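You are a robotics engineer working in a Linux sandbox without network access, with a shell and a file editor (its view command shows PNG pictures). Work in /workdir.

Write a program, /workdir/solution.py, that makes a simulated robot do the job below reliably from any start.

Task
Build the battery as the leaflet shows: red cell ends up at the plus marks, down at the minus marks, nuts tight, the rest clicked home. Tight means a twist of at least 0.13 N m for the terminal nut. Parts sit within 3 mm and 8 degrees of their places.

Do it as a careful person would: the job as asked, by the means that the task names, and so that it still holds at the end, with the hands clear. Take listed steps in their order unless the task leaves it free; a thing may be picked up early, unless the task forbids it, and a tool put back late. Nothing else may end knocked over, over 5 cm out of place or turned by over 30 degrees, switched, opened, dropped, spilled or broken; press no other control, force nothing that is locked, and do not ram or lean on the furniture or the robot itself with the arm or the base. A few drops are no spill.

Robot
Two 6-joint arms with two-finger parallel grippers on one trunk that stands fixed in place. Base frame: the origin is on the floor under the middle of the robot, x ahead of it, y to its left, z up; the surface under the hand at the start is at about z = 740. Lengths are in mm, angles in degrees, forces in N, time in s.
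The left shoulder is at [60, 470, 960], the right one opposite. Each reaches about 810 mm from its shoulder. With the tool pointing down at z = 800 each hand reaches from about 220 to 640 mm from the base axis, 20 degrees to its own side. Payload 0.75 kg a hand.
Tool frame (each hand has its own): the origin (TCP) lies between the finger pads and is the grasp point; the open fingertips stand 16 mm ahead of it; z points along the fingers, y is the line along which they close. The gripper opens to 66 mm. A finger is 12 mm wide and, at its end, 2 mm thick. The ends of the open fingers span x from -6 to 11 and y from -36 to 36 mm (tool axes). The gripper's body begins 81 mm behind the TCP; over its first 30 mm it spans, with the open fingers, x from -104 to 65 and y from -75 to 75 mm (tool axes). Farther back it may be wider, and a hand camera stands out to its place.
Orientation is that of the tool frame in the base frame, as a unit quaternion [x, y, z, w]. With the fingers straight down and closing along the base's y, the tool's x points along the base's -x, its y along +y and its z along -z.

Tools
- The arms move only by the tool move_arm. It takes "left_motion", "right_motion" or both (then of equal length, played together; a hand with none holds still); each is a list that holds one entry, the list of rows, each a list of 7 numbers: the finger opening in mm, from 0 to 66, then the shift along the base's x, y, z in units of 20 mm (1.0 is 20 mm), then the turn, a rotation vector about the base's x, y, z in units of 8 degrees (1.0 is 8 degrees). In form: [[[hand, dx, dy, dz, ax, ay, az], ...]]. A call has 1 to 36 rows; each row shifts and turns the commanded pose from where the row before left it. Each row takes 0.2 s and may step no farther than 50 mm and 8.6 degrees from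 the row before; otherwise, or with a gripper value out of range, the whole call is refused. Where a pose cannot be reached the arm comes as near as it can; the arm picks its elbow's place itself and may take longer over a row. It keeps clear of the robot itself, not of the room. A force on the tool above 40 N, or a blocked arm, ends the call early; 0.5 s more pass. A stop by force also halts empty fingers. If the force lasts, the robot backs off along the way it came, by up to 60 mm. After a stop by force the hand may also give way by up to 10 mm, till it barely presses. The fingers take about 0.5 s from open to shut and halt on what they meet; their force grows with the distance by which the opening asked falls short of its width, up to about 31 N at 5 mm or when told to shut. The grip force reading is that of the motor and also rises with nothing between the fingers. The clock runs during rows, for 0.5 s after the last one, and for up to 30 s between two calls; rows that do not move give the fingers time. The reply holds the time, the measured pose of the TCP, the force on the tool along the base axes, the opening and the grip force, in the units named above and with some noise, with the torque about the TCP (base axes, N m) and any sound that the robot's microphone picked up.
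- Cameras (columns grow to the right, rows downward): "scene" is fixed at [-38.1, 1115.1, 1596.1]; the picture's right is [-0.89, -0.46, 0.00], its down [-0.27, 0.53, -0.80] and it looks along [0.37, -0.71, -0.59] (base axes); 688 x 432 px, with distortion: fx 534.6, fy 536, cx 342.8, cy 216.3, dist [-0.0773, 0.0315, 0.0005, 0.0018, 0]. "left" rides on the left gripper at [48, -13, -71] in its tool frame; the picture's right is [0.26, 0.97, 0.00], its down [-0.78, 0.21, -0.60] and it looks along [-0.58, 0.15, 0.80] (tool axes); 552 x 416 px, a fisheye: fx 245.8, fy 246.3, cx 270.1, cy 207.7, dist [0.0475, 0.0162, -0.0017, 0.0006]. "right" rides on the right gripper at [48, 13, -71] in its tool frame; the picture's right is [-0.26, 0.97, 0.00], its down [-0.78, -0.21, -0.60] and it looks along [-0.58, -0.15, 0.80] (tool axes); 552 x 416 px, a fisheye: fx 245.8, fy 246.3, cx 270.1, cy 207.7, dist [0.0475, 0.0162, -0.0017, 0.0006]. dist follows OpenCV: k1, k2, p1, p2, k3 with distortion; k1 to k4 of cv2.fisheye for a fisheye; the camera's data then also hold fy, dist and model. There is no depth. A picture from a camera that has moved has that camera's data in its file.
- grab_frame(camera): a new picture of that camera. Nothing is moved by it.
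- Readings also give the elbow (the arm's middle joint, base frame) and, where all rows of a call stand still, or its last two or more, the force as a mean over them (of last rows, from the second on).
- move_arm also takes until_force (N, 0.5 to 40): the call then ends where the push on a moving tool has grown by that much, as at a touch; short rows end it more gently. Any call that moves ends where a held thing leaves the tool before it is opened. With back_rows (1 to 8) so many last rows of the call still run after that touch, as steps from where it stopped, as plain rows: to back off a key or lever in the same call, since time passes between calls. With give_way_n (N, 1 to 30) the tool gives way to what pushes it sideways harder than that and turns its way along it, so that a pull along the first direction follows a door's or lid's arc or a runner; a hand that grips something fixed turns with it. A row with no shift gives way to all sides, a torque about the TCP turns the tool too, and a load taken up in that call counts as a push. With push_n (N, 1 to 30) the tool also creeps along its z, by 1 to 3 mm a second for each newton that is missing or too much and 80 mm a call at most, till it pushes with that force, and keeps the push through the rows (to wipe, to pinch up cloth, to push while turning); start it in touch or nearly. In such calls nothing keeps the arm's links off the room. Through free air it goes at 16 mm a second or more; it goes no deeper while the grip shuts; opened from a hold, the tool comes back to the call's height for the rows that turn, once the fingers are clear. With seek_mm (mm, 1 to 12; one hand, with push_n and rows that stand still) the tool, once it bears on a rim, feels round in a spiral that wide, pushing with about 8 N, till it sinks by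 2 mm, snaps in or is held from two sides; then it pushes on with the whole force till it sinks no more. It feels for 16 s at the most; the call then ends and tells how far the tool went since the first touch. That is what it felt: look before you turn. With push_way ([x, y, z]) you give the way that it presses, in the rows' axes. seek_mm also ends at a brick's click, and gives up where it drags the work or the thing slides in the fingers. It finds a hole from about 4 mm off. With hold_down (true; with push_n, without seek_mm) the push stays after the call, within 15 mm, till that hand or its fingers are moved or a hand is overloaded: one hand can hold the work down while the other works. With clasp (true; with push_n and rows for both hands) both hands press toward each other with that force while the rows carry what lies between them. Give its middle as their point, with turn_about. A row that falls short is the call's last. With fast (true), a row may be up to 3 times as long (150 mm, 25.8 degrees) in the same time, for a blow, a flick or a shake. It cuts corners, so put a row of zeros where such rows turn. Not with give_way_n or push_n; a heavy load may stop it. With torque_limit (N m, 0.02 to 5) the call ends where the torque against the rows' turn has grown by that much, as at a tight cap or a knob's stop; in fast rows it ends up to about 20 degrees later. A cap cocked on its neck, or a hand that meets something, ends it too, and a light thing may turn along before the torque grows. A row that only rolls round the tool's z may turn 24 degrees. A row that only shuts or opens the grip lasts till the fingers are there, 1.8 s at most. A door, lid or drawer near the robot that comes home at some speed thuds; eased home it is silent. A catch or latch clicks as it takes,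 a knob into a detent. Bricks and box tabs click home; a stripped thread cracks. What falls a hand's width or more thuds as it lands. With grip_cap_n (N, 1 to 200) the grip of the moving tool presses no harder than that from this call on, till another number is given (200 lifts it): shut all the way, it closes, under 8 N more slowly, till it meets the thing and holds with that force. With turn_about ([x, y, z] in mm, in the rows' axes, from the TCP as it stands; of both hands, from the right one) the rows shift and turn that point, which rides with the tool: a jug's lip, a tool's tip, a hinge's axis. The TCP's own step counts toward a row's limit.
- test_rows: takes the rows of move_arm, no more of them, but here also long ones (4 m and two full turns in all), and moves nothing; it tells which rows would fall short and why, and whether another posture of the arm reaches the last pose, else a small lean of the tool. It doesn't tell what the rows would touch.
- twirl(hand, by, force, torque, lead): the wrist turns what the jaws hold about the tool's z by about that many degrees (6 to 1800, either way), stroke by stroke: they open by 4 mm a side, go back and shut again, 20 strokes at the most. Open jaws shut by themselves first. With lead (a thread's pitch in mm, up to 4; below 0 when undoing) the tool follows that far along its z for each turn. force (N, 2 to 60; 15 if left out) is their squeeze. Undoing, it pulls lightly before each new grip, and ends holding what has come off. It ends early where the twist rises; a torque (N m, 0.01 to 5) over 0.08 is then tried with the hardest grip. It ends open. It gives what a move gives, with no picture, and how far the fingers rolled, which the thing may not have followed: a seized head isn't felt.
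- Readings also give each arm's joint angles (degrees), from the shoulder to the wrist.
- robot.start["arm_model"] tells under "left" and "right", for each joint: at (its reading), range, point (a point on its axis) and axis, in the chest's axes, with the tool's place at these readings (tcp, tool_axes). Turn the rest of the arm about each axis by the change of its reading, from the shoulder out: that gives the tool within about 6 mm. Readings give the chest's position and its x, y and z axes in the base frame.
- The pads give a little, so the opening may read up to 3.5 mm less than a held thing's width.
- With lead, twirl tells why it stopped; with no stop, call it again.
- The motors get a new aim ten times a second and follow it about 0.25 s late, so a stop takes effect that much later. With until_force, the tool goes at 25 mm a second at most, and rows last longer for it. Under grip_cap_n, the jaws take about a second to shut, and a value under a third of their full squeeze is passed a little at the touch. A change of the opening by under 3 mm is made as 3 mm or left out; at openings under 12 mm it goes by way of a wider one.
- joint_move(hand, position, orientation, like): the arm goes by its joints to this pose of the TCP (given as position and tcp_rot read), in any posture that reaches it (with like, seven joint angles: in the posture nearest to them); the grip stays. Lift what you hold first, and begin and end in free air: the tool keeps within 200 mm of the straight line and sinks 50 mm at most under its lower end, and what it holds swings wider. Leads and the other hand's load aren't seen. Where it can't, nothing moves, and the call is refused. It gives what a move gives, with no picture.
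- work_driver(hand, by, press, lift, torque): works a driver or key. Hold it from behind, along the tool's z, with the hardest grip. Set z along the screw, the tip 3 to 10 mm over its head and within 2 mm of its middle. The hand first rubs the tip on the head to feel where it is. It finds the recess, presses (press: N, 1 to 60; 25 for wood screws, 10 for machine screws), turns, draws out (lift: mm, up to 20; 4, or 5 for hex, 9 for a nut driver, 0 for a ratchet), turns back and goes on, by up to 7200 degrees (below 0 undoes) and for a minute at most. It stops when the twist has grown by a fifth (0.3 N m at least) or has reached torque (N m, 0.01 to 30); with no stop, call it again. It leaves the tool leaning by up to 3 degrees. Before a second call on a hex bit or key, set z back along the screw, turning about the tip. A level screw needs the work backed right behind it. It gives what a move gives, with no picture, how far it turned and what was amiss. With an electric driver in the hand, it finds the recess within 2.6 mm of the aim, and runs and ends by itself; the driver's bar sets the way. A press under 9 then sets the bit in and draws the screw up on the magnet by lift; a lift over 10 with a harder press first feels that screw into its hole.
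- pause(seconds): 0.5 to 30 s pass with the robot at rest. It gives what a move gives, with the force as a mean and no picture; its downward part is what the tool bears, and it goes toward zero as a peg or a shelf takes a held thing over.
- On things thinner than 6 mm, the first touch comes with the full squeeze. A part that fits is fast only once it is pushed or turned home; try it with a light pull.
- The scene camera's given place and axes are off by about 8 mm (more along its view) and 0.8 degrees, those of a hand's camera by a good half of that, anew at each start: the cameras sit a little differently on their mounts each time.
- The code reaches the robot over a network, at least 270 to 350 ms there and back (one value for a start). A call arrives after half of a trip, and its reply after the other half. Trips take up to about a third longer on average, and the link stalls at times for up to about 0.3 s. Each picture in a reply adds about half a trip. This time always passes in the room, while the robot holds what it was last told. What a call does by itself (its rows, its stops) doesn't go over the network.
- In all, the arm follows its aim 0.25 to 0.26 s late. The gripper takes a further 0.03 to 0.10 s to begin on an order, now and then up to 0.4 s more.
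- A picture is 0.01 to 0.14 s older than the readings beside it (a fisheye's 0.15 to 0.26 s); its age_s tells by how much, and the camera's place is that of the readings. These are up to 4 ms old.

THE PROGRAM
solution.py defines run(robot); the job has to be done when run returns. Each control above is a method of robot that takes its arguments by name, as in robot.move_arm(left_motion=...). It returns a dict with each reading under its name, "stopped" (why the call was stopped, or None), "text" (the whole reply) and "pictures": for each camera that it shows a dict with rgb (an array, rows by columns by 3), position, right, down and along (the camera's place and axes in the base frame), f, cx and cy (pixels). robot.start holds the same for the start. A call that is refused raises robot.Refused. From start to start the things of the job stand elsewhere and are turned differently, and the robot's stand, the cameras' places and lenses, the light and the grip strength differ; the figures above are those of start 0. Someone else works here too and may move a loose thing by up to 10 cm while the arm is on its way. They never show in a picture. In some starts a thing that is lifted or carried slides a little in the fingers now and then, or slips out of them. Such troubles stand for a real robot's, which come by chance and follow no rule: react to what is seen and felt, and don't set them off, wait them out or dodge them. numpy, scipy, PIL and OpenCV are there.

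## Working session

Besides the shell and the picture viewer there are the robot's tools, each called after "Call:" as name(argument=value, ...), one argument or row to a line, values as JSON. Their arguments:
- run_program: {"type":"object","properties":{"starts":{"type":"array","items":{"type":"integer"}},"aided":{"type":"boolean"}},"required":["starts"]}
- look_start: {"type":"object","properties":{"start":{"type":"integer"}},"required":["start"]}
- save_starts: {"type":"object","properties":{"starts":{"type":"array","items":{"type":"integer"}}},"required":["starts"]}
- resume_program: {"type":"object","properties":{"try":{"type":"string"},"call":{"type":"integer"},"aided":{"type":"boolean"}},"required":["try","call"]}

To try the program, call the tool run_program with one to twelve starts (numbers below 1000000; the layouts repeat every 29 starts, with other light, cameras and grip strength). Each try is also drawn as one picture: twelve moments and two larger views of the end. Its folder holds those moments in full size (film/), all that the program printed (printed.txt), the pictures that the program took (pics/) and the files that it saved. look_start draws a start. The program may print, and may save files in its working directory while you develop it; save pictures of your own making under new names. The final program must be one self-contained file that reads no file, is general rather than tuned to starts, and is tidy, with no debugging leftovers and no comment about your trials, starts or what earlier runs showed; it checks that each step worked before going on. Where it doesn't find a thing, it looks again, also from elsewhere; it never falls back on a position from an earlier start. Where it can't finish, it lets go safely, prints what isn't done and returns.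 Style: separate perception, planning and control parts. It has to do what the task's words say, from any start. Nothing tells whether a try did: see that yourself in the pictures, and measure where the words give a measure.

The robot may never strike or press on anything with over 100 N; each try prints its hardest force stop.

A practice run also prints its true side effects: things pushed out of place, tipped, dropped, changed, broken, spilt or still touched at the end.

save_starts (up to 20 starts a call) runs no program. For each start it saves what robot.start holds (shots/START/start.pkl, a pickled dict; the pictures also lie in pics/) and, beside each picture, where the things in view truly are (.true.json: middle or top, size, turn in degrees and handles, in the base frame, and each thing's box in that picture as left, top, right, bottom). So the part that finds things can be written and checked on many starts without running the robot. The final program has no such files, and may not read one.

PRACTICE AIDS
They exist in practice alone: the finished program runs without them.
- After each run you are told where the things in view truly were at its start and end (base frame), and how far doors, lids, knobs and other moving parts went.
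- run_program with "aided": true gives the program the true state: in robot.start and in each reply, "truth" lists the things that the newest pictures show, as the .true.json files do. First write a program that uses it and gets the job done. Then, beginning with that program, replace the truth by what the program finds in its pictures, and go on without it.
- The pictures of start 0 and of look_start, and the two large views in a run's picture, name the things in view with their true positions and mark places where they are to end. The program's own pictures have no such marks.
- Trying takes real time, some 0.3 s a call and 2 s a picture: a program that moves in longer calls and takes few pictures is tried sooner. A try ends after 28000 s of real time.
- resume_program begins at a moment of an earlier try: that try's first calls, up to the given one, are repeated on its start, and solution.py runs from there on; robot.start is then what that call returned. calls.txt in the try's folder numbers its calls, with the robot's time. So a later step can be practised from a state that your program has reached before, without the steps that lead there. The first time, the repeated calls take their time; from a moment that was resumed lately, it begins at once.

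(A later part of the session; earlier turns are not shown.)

```bash
cd /workdir; ls; wc -l src/*.py dev/*.py; ls runs | tail -8
```

```text
dev
pics
runs
shots
solution.py
src
start0
tmp
    13 src/00_head.py
   156 src/10_geometry.py
    93 src/15_arm.py
   384 src/20_vision.py
    71 src/25_hand.py
   171 src/30_parts.py
    55 src/40_calibration.py
   101 src/45_survey.py
   102 src/48_scene.py
   205 src/50_planning.py
    90 src/55_layout.py
   198 src/60_arm_control.py
   222 src/70_skills.py
    77 src/75_fitting.py
    45 src/80_job.py
    18 dev/cam.py
    90 dev/ex.py
    50 dev/lib.py
    35 dev/measure.py
    12 dev/mont.py
    81 dev/tr.py
    52 dev/x.py
  2321 total
011_start5
012_start5
013_start5
014_start5
015_start24
016_start13
017_start12
017_start2
```

```bash
cd /workdir; cat src/00_head.py src/10_geometry.py src/15_arm.py
```

```text
"""Builds the long-range battery of the leaflet with two arms, guided by the hand cameras."""

import collections
import copy
import functools
import itertools
import math

import cv2
import numpy as np
from scipy.spatial import ConvexHull
from scipy.spatial.transform import Rotation

# ======================================================================================
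# GEOMETRY: poses are 4 x 4 matrices, lengths are in mm, angles in degrees
# ======================================================================================

TABLE = 740.0
EX, EY, EZ = np.eye(3)
DOWN = np.diag([-1.0, 1.0, -1.0])
SIDES = ("left", "right")


def norm(v):
    return float(np.linalg.norm(v))


def unit(v):
    v = np.asarray(v, float)
    return v / np.maximum(np.linalg.norm(v, axis=-1, keepdims=True), 1e-12)


def wrap(angle, period=360.0):
    return (angle + period / 2) % period - period / 2


def heading(v):
    return math.degrees(math.atan2(v[1], v[0]))


def bearing(angle):
    return np.array([math.cos(math.radians(angle)), math.sin(math.radians(angle)), 0.0])


def angle_between(a, b):
    return math.degrees(math.acos(np.clip(unit(a) @ unit(b), -1, 1)))


def turn(vector):
    """Rotation matrix of a rotation vector."""
    return cv2.Rodrigues(np.radians(np.asarray(vector, float)))[0]


def turn_vector(rot):
    return Rotation.from_matrix(rot).as_rotvec(degrees=True)


def turn_onto(a, b):
    """The smallest rotation that takes direction a to direction b."""
    axis = np.cross(unit(a), unit(b))
    return turn(unit(axis if norm(axis) > 1e-9 else np.cross(a, [0.3, 0.5, 0.8])) * angle_between(a, b))


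def pose(at=(0, 0, 0), rot=None):
    frame = np.eye(4)
    frame[:3, 3] = at
    if rot is not None:
        frame[:3, :3] = rot
    return frame


def flat_pose(at, yaw):
    return pose(at, turn(EZ * yaw))


def inverse(frame):
    return pose(-frame[:3, :3].T @ frame[:3, 3], frame[:3, :3].T)


def carry(frame, points):
    return np.asarray(points, float) @ frame[:3, :3].T + frame[:3, 3]


def shifted(frame, by):
    return pose(frame[:3, 3] + by, frame[:3, :3])


def turned_about(frame, rot, point):
    return pose(point + rot @ (frame[:3, 3] - point), rot @ frame[:3, :3])


def gap(a, b):
    """Shift and turn, in the outer frame, that take pose a to pose b."""
    return b[:3, 3] - a[:3, 3], turn_vector(b[:3, :3] @ a[:3, :3].T)


def offset_of(frame, reference):
    """Three shifts and three turns of a pose, in the frame of another."""
    offset = inverse(reference) @ frame
    return np.r_[offset[:3, 3], turn_vector(offset[:3, :3])]


def blend(a, b, share):
    shift, spin = gap(a, b)
    return pose(a[:3, 3] + shift * share, turn(spin * share) @ a[:3, :3])


def nudge(step):
    """Small pose from three shifts and three turns."""
    return pose(step[:3], turn(step[3:]))


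class Solid:
    """A convex body: the points p with normals @ p <= offsets."""

    def __init__(self, normals, offsets, corners):
        self.normals, self.offsets, self.corners = normals, offsets, corners
        self.middle = corners.mean(0)
        self.radius = np.linalg.norm(corners - self.middle, axis=1).max()

    @classmethod
    def hull(cls, corners):
        corners = np.asarray(corners, float)
        planes = np.unique(np.round(ConvexHull(corners).equations, 5), axis=0)
        return cls(planes[:, :3], -planes[:, 3], corners)

    @classmethod
    def box(cls, xs, ys, zs):
        return cls.hull(list(itertools.product(xs, ys, zs)))

    @classmethod
    def rod(cls, x, y, radius, zs):
        return cls.hull([bearing(a) * radius + [x, y, z] for a in range(0, 360, 30) for z in zs])

    def moved(self, frame):
        normals = self.normals @ frame[:3, :3].T
        return Solid(normals, self.offsets + normals @ frame[:3, 3], carry(frame, self.corners))

    def distance(self, points):
        """Lower bound of the distance of each point; negative inside."""
        return (points @ self.normals.T - self.offsets).max(-1)

    def hides(self, eye, points, margin):
        """Which points have this body, grown by margin, between them and the eye."""
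        room = self.offsets + margin - self.normals @ eye
        rate = (points - eye) @ self.normals.T
        rate = np.where(np.abs(rate) < 1e-9, 1e-9, rate)
        hit = room / rate
        enter = np.where(rate < 0, hit, 0.0).max(1)
        leave = np.where(rate > 0, hit, 1.0).min(1)
        return enter < np.minimum(leave, 1.0)


def placed(solids, frame):
    return [solid.moved(frame) for solid in solids]


def distance_to(solids, points):
    return np.min([solid.distance(points) for solid in solids] + [np.full(len(points), 1e3)], 0)


def spread_about(frame, point, shifts, turns):
    """Covariance of a pose in its own frame, from deviations along the outer axes and about a point."""
    swing = np.eye(6)
    swing[:3, 3:] = np.radians(np.cross(np.eye(3), frame[:3, 3] - point)).T
    swing = np.kron(np.eye(2), frame[:3, :3].T) @ swing
    return swing @ np.diag(np.r_[shifts, turns]**2.0) @ swing.T


# ======================================================================================
# GEOMETRY: the arm. Joints: waist, shoulder, elbow, forearm roll, wrist pitch, wrist roll
# ======================================================================================

SIGN = {"left": 1, "right": -1}
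SHOULDER = {side: np.array([60.0, 470.0 * SIGN[side], 960.0]) for side in SIDES}
UPPER_ARM, FOREARM, HAND_LENGTH, ELBOW_OFFSET = 305.9, 300.0, 199.7, 11.24
LONGEST_SPAN = 601.0
JOINT_LOW = np.array([-175.0, -104.0, 2.0, -175.0, -105.0, -175.0])
JOINT_HIGH = np.array([175.0, 70.0, 178.0, 175.0, 126.0, 175.0])


def arm_frames(side, q):
    """Pose of the tool, and a point on and the direction of each joint's axis."""
    rot = turn(EZ * q[0])
    elbow = SHOULDER[side] + rot @ turn(EY * (q[1] + ELBOW_OFFSET)) @ EZ * UPPER_ARM
    hinge = rot @ EY
    rot = rot @ turn(EY * (q[1] + q[2]))
    wrist, forearm = elbow + rot @ EZ * FOREARM, rot @ EZ
    rot = rot @ turn(EZ * q[3])
    pitch = rot @ EY
    rot = rot @ turn(EY * q[4]) @ turn(EZ * q[5])
    points = np.array([SHOULDER[side], SHOULDER[side], elbow, wrist, wrist, wrist])
    return pose(wrist + rot @ EZ * HAND_LENGTH, rot), points, np.array([EZ, hinge, hinge, forearm, pitch, rot @ EZ])


def forward(side, q):
    return arm_frames(side, q)[0]


def jacobian(side, q):
    """Shift of the TCP and turn of the tool for one degree of each joint."""
    tool, points, axes = arm_frames(side, q)
    return np.vstack([np.radians(np.cross(axes, tool[:3, 3] - points)).T, axes.T])


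def wrist_of(side, tool):
    """From the shoulder to the wrist."""
    return tool[:3, 3] - tool[:3, 2] * HAND_LENGTH - SHOULDER[side]


def within_reach(side, tool):
    """The pose itself, or drawn level toward the shoulder until the arm can take it."""
    wrist = wrist_of(side, tool)
    excess = norm(wrist[:2]) - math.sqrt(LONGEST_SPAN**2 - wrist[2]**2)
    return shifted(tool, -max(excess, 0) * bearing(heading(wrist)))


def joints_for(side, tool, near=None):
    """Joint angles for a tool pose, with the elbow up and, if given, nearest to other angles."""
    wrist = wrist_of(side, tool)
    span = np.clip(norm(wrist), 50, UPPER_ARM + FOREARM - 1e-3)
    upper = math.degrees(math.atan2(math.hypot(wrist[0], wrist[1]), wrist[2])
                         - math.acos((UPPER_ARM**2 + span**2 - FOREARM**2) / (2 * UPPER_ARM * span)))
    bend = math.degrees(math.acos((span**2 - UPPER_ARM**2 - FOREARM**2) / (2 * UPPER_ARM * FOREARM)))
    rest = (turn(EZ * heading(wrist)) @ turn(EY * (upper + bend))).T @ tool[:3, :3]
    q = np.array([heading(wrist), upper - ELBOW_OFFSET, bend + ELBOW_OFFSET, heading(rest[:2, 2]),
                  math.degrees(math.acos(np.clip(rest[2, 2], -1, 1))), heading([-rest[2, 0], rest[2, 1]])])
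    if near is not None:
        flipped = q * [1, 1, 1, 1, -1, 1] + [0, 0, 0, 180, 0, 180]
        q = min((near + wrap(option - near) for option in (q, flipped)), key=lambda option: norm(option - near))
    return q


def within_limits(q):
    return bool(((q > JOINT_LOW) & (q < JOINT_HIGH)).all())


def eased(count):
    """Shares of a way for about so many rows, the last of them ever shorter."""
    steps = np.cumsum([1.0] * (count - 1) + ([0.6, 0.3, 0.1] if count > 1 else [1.0]))
    return steps / steps[-1]


def straight_path(side, q, target, step=30.0):
    """Joint angles along the straight way of the tool to a pose."""
    start, path = forward(side, q), []
    shift, spin = gap(start, target)
    count = max(1, math.ceil(norm(shift) / step), math.ceil(norm(spin) / 7.0))
    for share in eased(count):
        q = joints_for(side, within_reach(side, blend(start, target, share)), q)
        path.append(q)
    return path


def joint_path(side, q, goal, step=40.0):
    """Joint angles along the straight way in joint space, close enough for one row each."""
    fine = [forward(side, q + (goal - q) * share) for share in np.linspace(0, 1, 9)]
    gaps = [gap(a, b) for a, b in zip(fine, fine[1:])]
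    count = math.ceil(8 * max(max(norm(shift) / step, norm(spin) / 7.5) for shift, spin in gaps) + 1e-6)
    return [q + (goal - q) * share for share in eased(count)]
```

```bash
cd /workdir; cat src/20_vision.py src/25_hand.py
```

```text
# ======================================================================================
# PERCEPTION 1: pictures, colours and edge fitting
# ======================================================================================

MAT_COLOUR = np.array([140.0, 180.0, 155.0], np.float32)
SWELL = 0.3

# hue from, hue to, least and most saturation, least and most brightness; the mat sets the white point
COLOURS = {
    "red": (-22, 12, 0.42, 1.1, 0.22, 9),
    "orange": (13, 36, 0.42, 1.1, 0.22, 9),
    "amber": (28, 52, 0.50, 1.1, 0.25, 9),
    "yellow": (38, 74, 0.42, 1.1, 0.20, 9),
    "green": (112, 154, 0.38, 1.1, 0.14, 9),
    "teal": (160, 196, 0.40, 1.1, 0.14, 9),
    "blue": (203, 245, 0.42, 1.1, 0.18, 9),
    "slate": (168, 290, 0.03, 0.30, 0.33, 0.85),
    "mat": (118, 162, 0.13, 0.36, 0.30, 9),
    "white": (-999, 999, -1, 0.17, 0.66, 9),
    "steel": (-999, 999, -1, 0.11, 0.42, 9),
    "dark": (-999, 999, -1, 1.1, -1, 0.30),
}


def ramp(x, edge, width):
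    return np.clip((x - edge) / width + 0.5, 0, 1)


def hsv_of(rgb):
    flat = np.ascontiguousarray(rgb, np.float32).reshape(-1, 1, 3) / 255.0
    hsv = cv2.cvtColor(flat, cv2.COLOR_RGB2HSV).reshape(rgb.shape)
    return np.where(hsv[..., 0] > 300, hsv[..., 0] - 360, hsv[..., 0]), hsv[..., 1], hsv[..., 2]


def likeness(hsv, colour):
    """How much (0 to 1) each pixel looks like the named colour."""
    hue, sat, val = hsv
    if colour == "cell":
        return np.maximum(likeness(hsv, "red"), likeness(hsv, "teal"))
    h0, h1, s0, s1, v0, v1 = COLOURS[colour]
    return (ramp(hue, h0, 8) * ramp(-hue, -h1, 8) * ramp(sat, s0, 0.14) * ramp(-sat, -s1, 0.1)
            * ramp(val, v0, 0.1) * ramp(-val, -v1, 0.16))


def mat_colour(rgb):
    """The colour that the green mat has in a raw picture; None if little of it shows."""
    pixels = rgb[::4, ::4].reshape(-1, 3).astype(np.float32) + 1
    logs = np.log(pixels)
    a, b = logs[:, 1] - logs[:, 0], logs[:, 1] - logs[:, 2]
    green = (a + b > 0.17) & (a > 0) & (a < 0.6) & (b > -0.1) & (b < 0.35) & (pixels[:, 1] > 60)
    counts, a_edges, b_edges = np.histogram2d(a[green], b[green], 40, ((0, 0.8), (-0.3, 0.5)))
    i, j = np.unravel_index(cv2.GaussianBlur(counts, (0, 0), 1.2).argmax(), counts.shape)
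    mat = green & (np.abs(a - a_edges[i] - 0.01) < 0.06) & (np.abs(b - b_edges[j] - 0.01) < 0.06)
    return np.median(pixels[mat], 0) if mat.mean() > 0.08 else None


class View:
    """A colour-balanced picture, its lens, the camera's pose and the bodies that block its sight."""

    def __init__(self, picture, eye, mat, blinds=(), side=None, motors=None):
        self.eye, self.blinds, self.layers = eye, list(blinds), {}
        self.side, self.motors = side, motors
        self.rgb = cv2.GaussianBlur(picture["rgb"].astype(np.float32) * (MAT_COLOUR / mat), (0, 0), 0.6)
        self.focal = np.array([picture["f"], picture.get("fy", picture["f"])])
        self.centre = np.array([picture["cx"], picture["cy"]])
        self.dist = np.asarray(picture["dist"], float)
        self.fisheye = picture["model"] == "fisheye"
        self.size = np.array(self.rgb.shape[1::-1])

    def hsv(self):
        return hsv_of(self.rgb)

    def without_picture(self):
        bare = copy.copy(self)
        bare.rgb, bare.hsv, bare.layers = None, None, None
        return bare

    def layer(self, kind):
        """A blurred map that is high on the inner side of edges of this kind."""
        if kind not in self.layers:
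            if kind in ("hole", "bright"):
                raw = np.log(self.rgb.sum(-1) + 30) * (-1.2 if kind == "hole" else 2.0)
            else:
                raw = likeness(self.hsv, kind)
            self.layers[kind] = cv2.GaussianBlur(raw.astype(np.float32), (0, 0), 1.2)
        return self.layers[kind]

    def lens(self, p):
        """Pixels of points given in the camera's frame."""
        k = self.dist
        if self.fisheye:
            radial = np.maximum(np.hypot(p[..., 0], p[..., 1]), 1e-9)
            angle = np.arctan2(radial, p[..., 2])
            a2 = np.minimum(angle * angle, 3.0)
            xy = p[..., :2] * (angle * (1 + a2 * (k[0] + a2 * (k[1] + a2 * (k[2] + a2 * k[3])))) / radial)[..., None]
        else:
            x, y = p[..., 0] / p[..., 2], p[..., 1] / p[..., 2]
            r2 = x * x + y * y
            swell = 1 + r2 * (k[0] + r2 * (k[1] + r2 * k[4]))
            xy = np.stack([x * swell + 2 * k[2] * x * y + k[3] * (r2 + 2 * x * x),
                           y * swell + k[2] * (r2 + 2 * y * y) + 2 * k[3] * x * y], -1)
        return xy * self.focal + self.centre

    def project(self, points):
        return self.lens(carry(inverse(self.eye), points))

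    def rays(self, pixels):
        """Unit directions, in the outer frame, of n x 2 pixels."""
        flat = ((np.asarray(pixels, float) - self.centre) / self.focal).reshape(-1, 1, 2)
        undo = cv2.fisheye.undistortPoints if self.fisheye else cv2.undistortPoints
        xy = undo(flat, np.eye(3), self.dist).reshape(-1, 2)
        return unit(np.column_stack([xy, np.ones(len(xy))])) @ self.eye[:3, :3].T

    def on_level(self, pixels, z):
        """Where the rays of these pixels meet the level plane at height z."""
        rays = self.rays(pixels)
        return self.eye[:3, 3] + rays * ((z - self.eye[2, 3]) / np.minimum(rays[:, 2:], -1e-3))

    def inside(self, pixels, border=4):
        within = ((pixels > border) & (pixels < self.size - 1 - border)).all(-1)
        if self.fisheye:
            within &= np.linalg.norm(pixels - self.size / 2, axis=-1) < 0.505 * self.size[0] - border
        return within

    def sees(self, points, others=(), margin=1.0):
        """Which points lie in the picture with nothing in front of them."""
        seen = self.inside(self.project(points))
        for solid in self.blinds + list(others):
            seen &= ~solid.hides(self.eye[:3, 3], points, margin)
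        return seen

    def sample(self, pixels, image=None):
        image = self.rgb if image is None else image
        flat = pixels.reshape(-1, 2).astype(np.float32)
        rows = np.concatenate([flat, np.zeros((512 - len(flat) % 512, 2), np.float32)]).reshape(-1, 512, 2)
        values = cv2.remap(image, rows, None, cv2.INTER_LINEAR, borderMode=cv2.BORDER_REPLICATE)
        return values.reshape(-1, *image.shape[2:])[:len(flat)].reshape(*pixels.shape[:-1], *image.shape[2:])


class Edges:
    """Points on a body's edges: place, direction along and across (outward), and the kind of contrast.

    A kind is the colour on the inner side; "hole" is darker inside, "bright" lighter inside.
    """

    def __init__(self, points=None, along=None, across=None, kind="any"):
        self.points = np.zeros((0, 3)) if points is None else np.asarray(points, float)
        self.along = np.broadcast_to(np.zeros(3) if along is None else along, self.points.shape)
        self.across = np.broadcast_to(np.zeros(3) if across is None else across, self.points.shape)
        self.kinds = np.broadcast_to(np.asarray(kind, "U8"), len(self.points))

    def __len__(self):
        return len(self.points)

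    def __getitem__(self, keep):
        return Edges(self.points[keep], self.along[keep], self.across[keep], self.kinds[keep])

    def __add__(self, other):
        return Edges(*(np.concatenate([getattr(self, name), getattr(other, name)])
                       for name in ("points", "along", "across", "kinds")))

    def moved(self, frame):
        rot = frame[:3, :3].T
        return Edges(carry(frame, self.points), self.along @ rot, self.across @ rot, self.kinds)

    def unhidden(self, eye, solids, margin=-0.4):
        keep = np.ones(len(self), bool)
        for solid in solids:
            keep &= ~solid.hides(eye, self.points, margin)
        return self[keep]

    def in_picture(self, view):
        """Pixels and outward pixel normals of edges given in the view's outer frame."""
        pixels = view.project(self.points)
        along = unit(view.project(self.points + 0.1 * self.along) - pixels)
        normals = along[:, ::-1] * [1, -1]
        outward = ((view.project(self.points + 0.1 * self.across) - pixels) * normals).sum(1)
        return pixels, normals * np.where(outward < 0, -1, 1)[:, None]


def line_edges(a, b, across, kind, spacing=2.0):
    a, b = np.asarray(a, float), np.asarray(b, float)
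    count = max(2, int(norm(b - a) / spacing))
    shares = (np.arange(count) + 1.0) / (count + 1)
    return Edges(a + shares[:, None] * (b - a), unit(b - a), unit(across), kind)


def ring_edges(centre, radius, kind, count=24, inward=False):
    angles = (np.arange(count) + 0.5) * 2 * np.pi / count
    out = np.column_stack([np.cos(angles), np.sin(angles), np.zeros(count)])
    return Edges(centre + radius * out, np.cross(EZ, out), -out if inward else out, kind)


def frame_edges(xs, ys, z, kind, spacing=2.0):
    """The four sides of a level rectangle."""
    edges = Edges()
    for end, sign in ((0, -1), (1, 1)):
        edges += line_edges([xs[end], ys[0], z], [xs[end], ys[1], z], sign * EX, kind, spacing)
        edges += line_edges([xs[0], ys[end], z], [xs[1], ys[end], z], sign * EY, kind, spacing)
    return edges


def rod_sides(eye, x, y, radius, zs, kind, spacing=2.0):
    """The two straight outlines of an upright cylinder, as seen from eye."""
    to_eye = np.array([eye[0] - x, eye[1] - y, 0.0])
    edges = Edges()
    if norm(to_eye) > radius * 1.3:
        for sign in (-1, 1):
            out = bearing(heading(to_eye) + sign * math.degrees(math.acos(radius / norm(to_eye))))
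            foot = np.array([x, y, 0.0]) + radius * out
            edges += line_edges(foot + zs[0] * EZ, foot + zs[1] * EZ, out, kind, spacing)
    return edges


def rod_rim(eye, centre, radius, up, kind, count=24, near_kind=None):
    """The rim of an upright cylinder's end (up: 1 top, -1 bottom) where it is outline, else as near_kind."""
    ring = ring_edges(np.asarray(centre, float), radius, kind, count)
    facing = (unit(eye - ring.points) * ring.across).sum(1)
    if (eye[2] - centre[2]) * up > 0:
        edges = ring[facing < 0.03]
        if near_kind:
            edges += ring_edges(np.asarray(centre, float), radius, near_kind, count)[facing > 0.12]
        return edges
    return Edges(ring.points, ring.along, ring.across + up * EZ, kind)[facing > 0.03]


def rod_edges(eye, radius, zs, kind, count=24, near_kind=None):
    """The whole outline of a cylinder round the z axis."""
    return (rod_sides(eye, 0, 0, radius, zs, kind) + rod_rim(eye, zs[0] * EZ, radius, -1, kind, count, near_kind)
            + rod_rim(eye, zs[1] * EZ, radius, 1, kind, count, near_kind))


def bore_edges(eye, x, y, radius, zs, kind, count=18):
    """The outline of what shows through a round hole."""
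    edges = Edges()
    for z, other in (zs, zs[::-1]):
        ring = ring_edges(np.array([x, y, z]), radius, kind, count, inward=True)
        through = ring.points + (eye - ring.points) * (other - z) / (eye[2] - z + 1e-6)
        edges += ring[np.hypot(through[:, 0] - x, through[:, 1] - y) < radius + 0.1]
    return edges


def box_edges(eye, xs, ys, zs, kind, crease=None, spacing=2.0):
    """The outline of a box as seen from eye; with crease, also the edges between two visible faces."""
    limits = np.array([xs, ys, zs], float)
    faces = {(axis, end): (eye[axis] - limits[axis, end]) * (2 * end - 1) for axis in range(3) for end in (0, 1)}
    edges = Edges()
    for first, second in itertools.combinations(faces, 2):
        shown = int(faces[first] > 0) + int(faces[second] > 0)
        if first[0] == second[0] or not shown or (shown == 2 and not crease):
            continue
        if shown == 2 and min(faces[first], faces[second]) < 0.15 * norm(eye - limits.mean(1)):
            continue
        ends, across = limits.T.copy(), np.zeros(3)
        for axis, end in (first, second):
            ends[:, axis], across[axis] = limits[axis, end], 2 * end - 1
        if shown == 2:
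            across[second[0]] = 0
        edges += line_edges(*ends, across, kind if shown == 1 else crease, spacing)
    return edges


def contrast(inner, outer, kinds):
    """How well (0 to 1) the colours on the two sides of each edge suit its kind."""
    suits = np.ones(inner.shape[:-1], np.float32)
    for kind in np.unique(kinds):
        rows = kinds == kind
        if kind in ("hole", "bright"):
            ratio = np.log((outer[rows].sum(-1) + 20) / (inner[rows].sum(-1) + 20))
            suits[rows] = np.clip(ratio / 0.7 if kind == "hole" else -ratio / 0.2, 0, 1)
        elif kind != "any":
            suits[rows] = np.clip(likeness(hsv_of(inner[rows]), kind) - likeness(hsv_of(outer[rows]), kind), 0, 1)
    return suits


def search_edges(view, pixels, normals, kinds, reach):
    """Along each normal, the offset in pixels of the best suited edge, and how sure it is (0 to 1)."""
    offsets = np.arange(-2 * reach - 4, 2 * reach + 4.5) / 2
    line = pixels[:, None] + offsets[None, :, None] * normals[:, None]
    sideways = (normals[:, ::-1] * [1, -1])[:, None]
    profile = sum(view.sample(line + step * sideways) for step in (-1.2, 0, 1.2)) / 3
    slope = np.linalg.norm(profile[:, 5:-3] - profile[:, 3:-5], axis=-1)
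    offsets = offsets[4:-4]
    sure = contrast(profile[:, :-8], profile[:, 8:], kinds) * slope / (slope + 8)
    peak = np.zeros_like(sure, bool)
    peak[:, 1:-1] = (slope[:, 1:-1] >= slope[:, :-2]) & (slope[:, 1:-1] > slope[:, 2:])
    merit = sure * peak * np.sqrt(slope) * np.exp(-0.5 * (offsets / (0.8 * reach + 0.5))**2)
    best = np.clip(merit.argmax(1), 1, len(offsets) - 2)
    rows = np.arange(len(best))
    before, at, after = (slope[rows, best + k] for k in (-1, 0, 1))
    fine = np.clip(0.5 * (before - after) / np.minimum(before - 2 * at + after, -1e-6), -0.5, 0.5)
    return offsets[best] + 0.5 * fine, (sure * peak)[rows, best]


class Fit:
    """A fitted pose, its covariance in its own frame, and how many of the expected edges were there."""

    def __init__(self, frame, covariance, found, expected, kinds=None):
        self.pose, self.covariance, self.found = frame, covariance, found
        self.support = found / max(expected, 1)
        self.by_kind = kinds or {}

    def good(self, support=0.55, found=12):
        return self.support >= support and self.found >= found


def visible_edges(view, shape, frame, others=()):
    """The edges of a shape at this pose that the view should show, in the shape's own frame."""
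    edges = shape(carry(inverse(frame), view.eye[:3, 3]))
    return edges[view.sees(carry(frame, edges.points), others)] if len(edges) else edges


def scan(view, shape, frames, shifts, others=()):
    """Tries each pose at each shift; returns the best score and pose."""
    best = (-1.0, frames[0])
    for frame in frames:
        edges = visible_edges(view, shape, frame, others)
        edges = edges[edges.kinds != "any"]
        if len(edges) < 6:
            continue
        edges = edges[np.linspace(0, len(edges) - 1, min(len(edges), 90)).astype(int)].moved(frame)
        normals = edges.in_picture(view)[1]
        pixels = view.project(edges.points[None] + shifts[:, None])
        score = np.zeros(len(shifts))
        for kind in np.unique(edges.kinds):
            rows, layer = edges.kinds == kind, view.layer(kind)
            step = (view.sample(pixels[:, rows] - 2.2 * normals[rows], layer)
                    - view.sample(pixels[:, rows] + 2.2 * normals[rows], layer))
            score += np.clip(step, -0.4, 0.8).sum(1) / (len(edges) + 5)
        if score.max() > best[0]:
            best = (float(score.max()), shifted(frame, shifts[score.argmax()]))
    return best


def grid(step, *reaches):
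    """Shifts on a regular grid; each reach is a vector out to the grid's border."""
    spans = [np.linspace(-1, 1, 2 * int(math.ceil(norm(reach) / step)) + 1) for reach in reaches]
    return np.array(list(itertools.product(*spans))) @ np.array(reaches, float)


def fit_pose(sights, start, spread, expect=None, reaches=(5, 3, 2), others=()):
    """Moves a body from start until its edges lie on those of the pictures.

    sights lists (view, shape) pairs. spread holds the six deviations, or the covariance, of the
    pose that is expected (start, unless given), in the body's own frame. Blur makes light things
    look a little larger or smaller; that swell is fitted along with the pose.
    """
    expect = start if expect is None else expect
    spread = np.asarray(spread, float)
    prior = np.eye(7) / SWELL**2
    prior[:6, :6] = np.linalg.inv(spread if spread.ndim == 2 else np.diag(spread**2))
    frame, swell = start, 0.0
    for reach in reaches:
        marks = []
        for view, shape in sights:
            edges = visible_edges(view, shape, frame, others)
            if len(edges):
                pixels, normals = edges.moved(frame).in_picture(view)
                offset, sure = search_edges(view, pixels, normals, edges.kinds, reach)
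                marks.append((view, edges, pixels + offset[:, None] * normals, normals, sure * (sure > 0.2)))
        if not marks:
            return Fit(frame, np.linalg.inv(prior)[:6, :6], 0, 1)
        sure = np.concatenate([mark[4] for mark in marks])
        kinds = np.concatenate([mark[1].kinds for mark in marks])
        swells = np.where(np.isin(kinds, ("hole", "dark")), -1.0, kinds != "any")

        def misses(trial):
            return swell * swells + np.concatenate([((view.project(carry(trial, edges.points)) - at) * normals).sum(1)
                                                    for view, edges, at, normals, _ in marks])

        miss = misses(frame)
        slopes = np.column_stack([(misses(frame @ nudge(0.05 * axis)) - miss) / 0.05 for axis in np.eye(6)] + [swells])
        for scale in (0.6, 0.4, 0.3, 0.25):
            weights = sure / (1 + (miss / (scale * reach))**2)**2 / 0.7**2
            normal = slopes.T @ (weights[:, None] * slopes) + prior
            step = -np.linalg.solve(normal, slopes.T @ (weights * miss) + prior @ np.r_[offset_of(frame, expect), swell])
            frame, swell = frame @ nudge(step[:6]), swell + step[6]
            miss = misses(frame)
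    there = (sure > 0) & (np.abs(miss) < 1.2)
    return Fit(frame, np.linalg.inv(normal)[:6, :6], int(there.sum()), len(there),
               {str(kind): float(there[kinds == kind].mean()) for kind in np.unique(kinds)})


# ======================================================================================
# PERCEPTION 2: the gripper and where its camera sits
# ======================================================================================

OPEN = 66.0
TIP = np.array([3.7, 0.0, 16.0])

# Corners of one finger in the tool frame: x, distance outward from the gripping face, z
FINGER_BLADE = [(-1.2, 0, 16), (8.6, 0, 16), (-1.2, 2.3, 16), (8.6, 2.3, 16), (17, 4, -25), (17, 20, -25),
                (-16, 20, -25), (-26, 6.5, -52), (-26, 28, -52)]
FINGER_ROOT = [(17, 4, -25), (17, 20, -25), (27, 5, -42), (27, 27, -42), (27, 7, -55), (27, 28, -55),
               (-26, 6.5, -52), (-26, 28, -52), (-20, 8, -81), (20, 8, -81), (-20, 34, -81), (20, 34, -81)]
# The finger rail, the two cameras and the wrist, as spans in x, y and z
HAND_BOXES = [((-25, 25), (-75, 75), (-111, -81)), ((-104, -25), (-22, 22), (-125, -81)),
              ((20, 65), (-30, 30), (-95, -62)), ((-35, 35), (-40, 40), (-215, -111))]
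HAND_BODY = [Solid.box(*spans) for spans in HAND_BOXES]


def nominal_mount(side):
    """The camera's pose in the tool frame, as the robot reports it."""
    s = SIGN[side]
    u, _, v = np.linalg.svd([[0.256 * s, -0.7757, -0.5769], [0.9667, 0.2055 * s, 0.1528 * s], [0, -0.5968, 0.8024]])
    return pose([48.0, -12.8 * s, -70.9], u @ v)


@functools.cache
def one_finger(sign):
    return [Solid.hull([(x, sign * out, z) for x, out, z in part]) for part in (FINGER_BLADE, FINGER_ROOT)]


def finger_solids(width):
    return [solid for sign in (-1, 1) for solid in placed(one_finger(sign), pose(sign * width / 2 * EY))]


@functools.cache
def hand_points(width):
    """Points all over the fingers and on the front and sides of the hand's body."""
    points = []
    for sign, back in itertools.product((-1, 1), (0, 5, 11, 19, 29, 41, 55, 68)):
        xs = (-1.2 - 0.365 * back, 8.6 + 0.2 * back + 0.4 * max(back - 41, 0) * (back < 60) + 5 * (back > 60))
        inner, outer = 0.1 * back, min(2.3 + 0.43 * back, 28)
        points += [(x, sign * (width / 2 + out), 16 - back) for out in (inner, outer)
                   for x in np.linspace(*xs, 3 + back // 25)]
    for xs, ys, zs in HAND_BOXES:
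        front = itertools.product(*(np.linspace(*span, 2 + int(span[1] - span[0]) // 20) for span in (xs, ys)))
        points += [(x, y, zs[1]) for x, y in front] + list(itertools.product(xs, ys, (zs[0], sum(zs) / 2)))
    return np.array(points, float)


def finger_shape(width):
    edges = Edges()
    for s in (-1, 1):
        y = s * width / 2
        edges += line_edges([-1.15, y, 16], [-23.4, y + s * 6.2, -45], [-1, -0.5 * s, 0], "dark", 3)
        edges += line_edges([0, y, 16], [7.5, y, 16], [0, -0.5 * s, 1], "dark", 1)
        edges += line_edges([8.62, y + s * 2.25, 16], [16.82, y + s * 19.96, -25], [1, 0.3 * s, 0.3], "dark", 2.3)
    return lambda eye: edges


def find_mount(side, shots):
    """The camera's true pose in the tool frame, from (view, opening) pairs of the empty hand; None on failure."""
    sights = [(view, finger_shape(width)) for view, width in shots]
    for view, _ in sights:
        view.eye, view.blinds = nominal_mount(side), []
    shifts = grid(1.5, 12 * EX, 10 * EY, 15 * EZ)
    fits = [fit_pose(sights, scan(view, shape, [pose()], shifts)[1], [6, 6, 6, 0.4, 0.4, 0.4], pose(), (10, 6, 3, 2))
            for view, shape in sights]
    best = max(fits, key=lambda fit: fit.support)
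    return inverse(best.pose) @ nominal_mount(side) if best.good(0.6) else None
```

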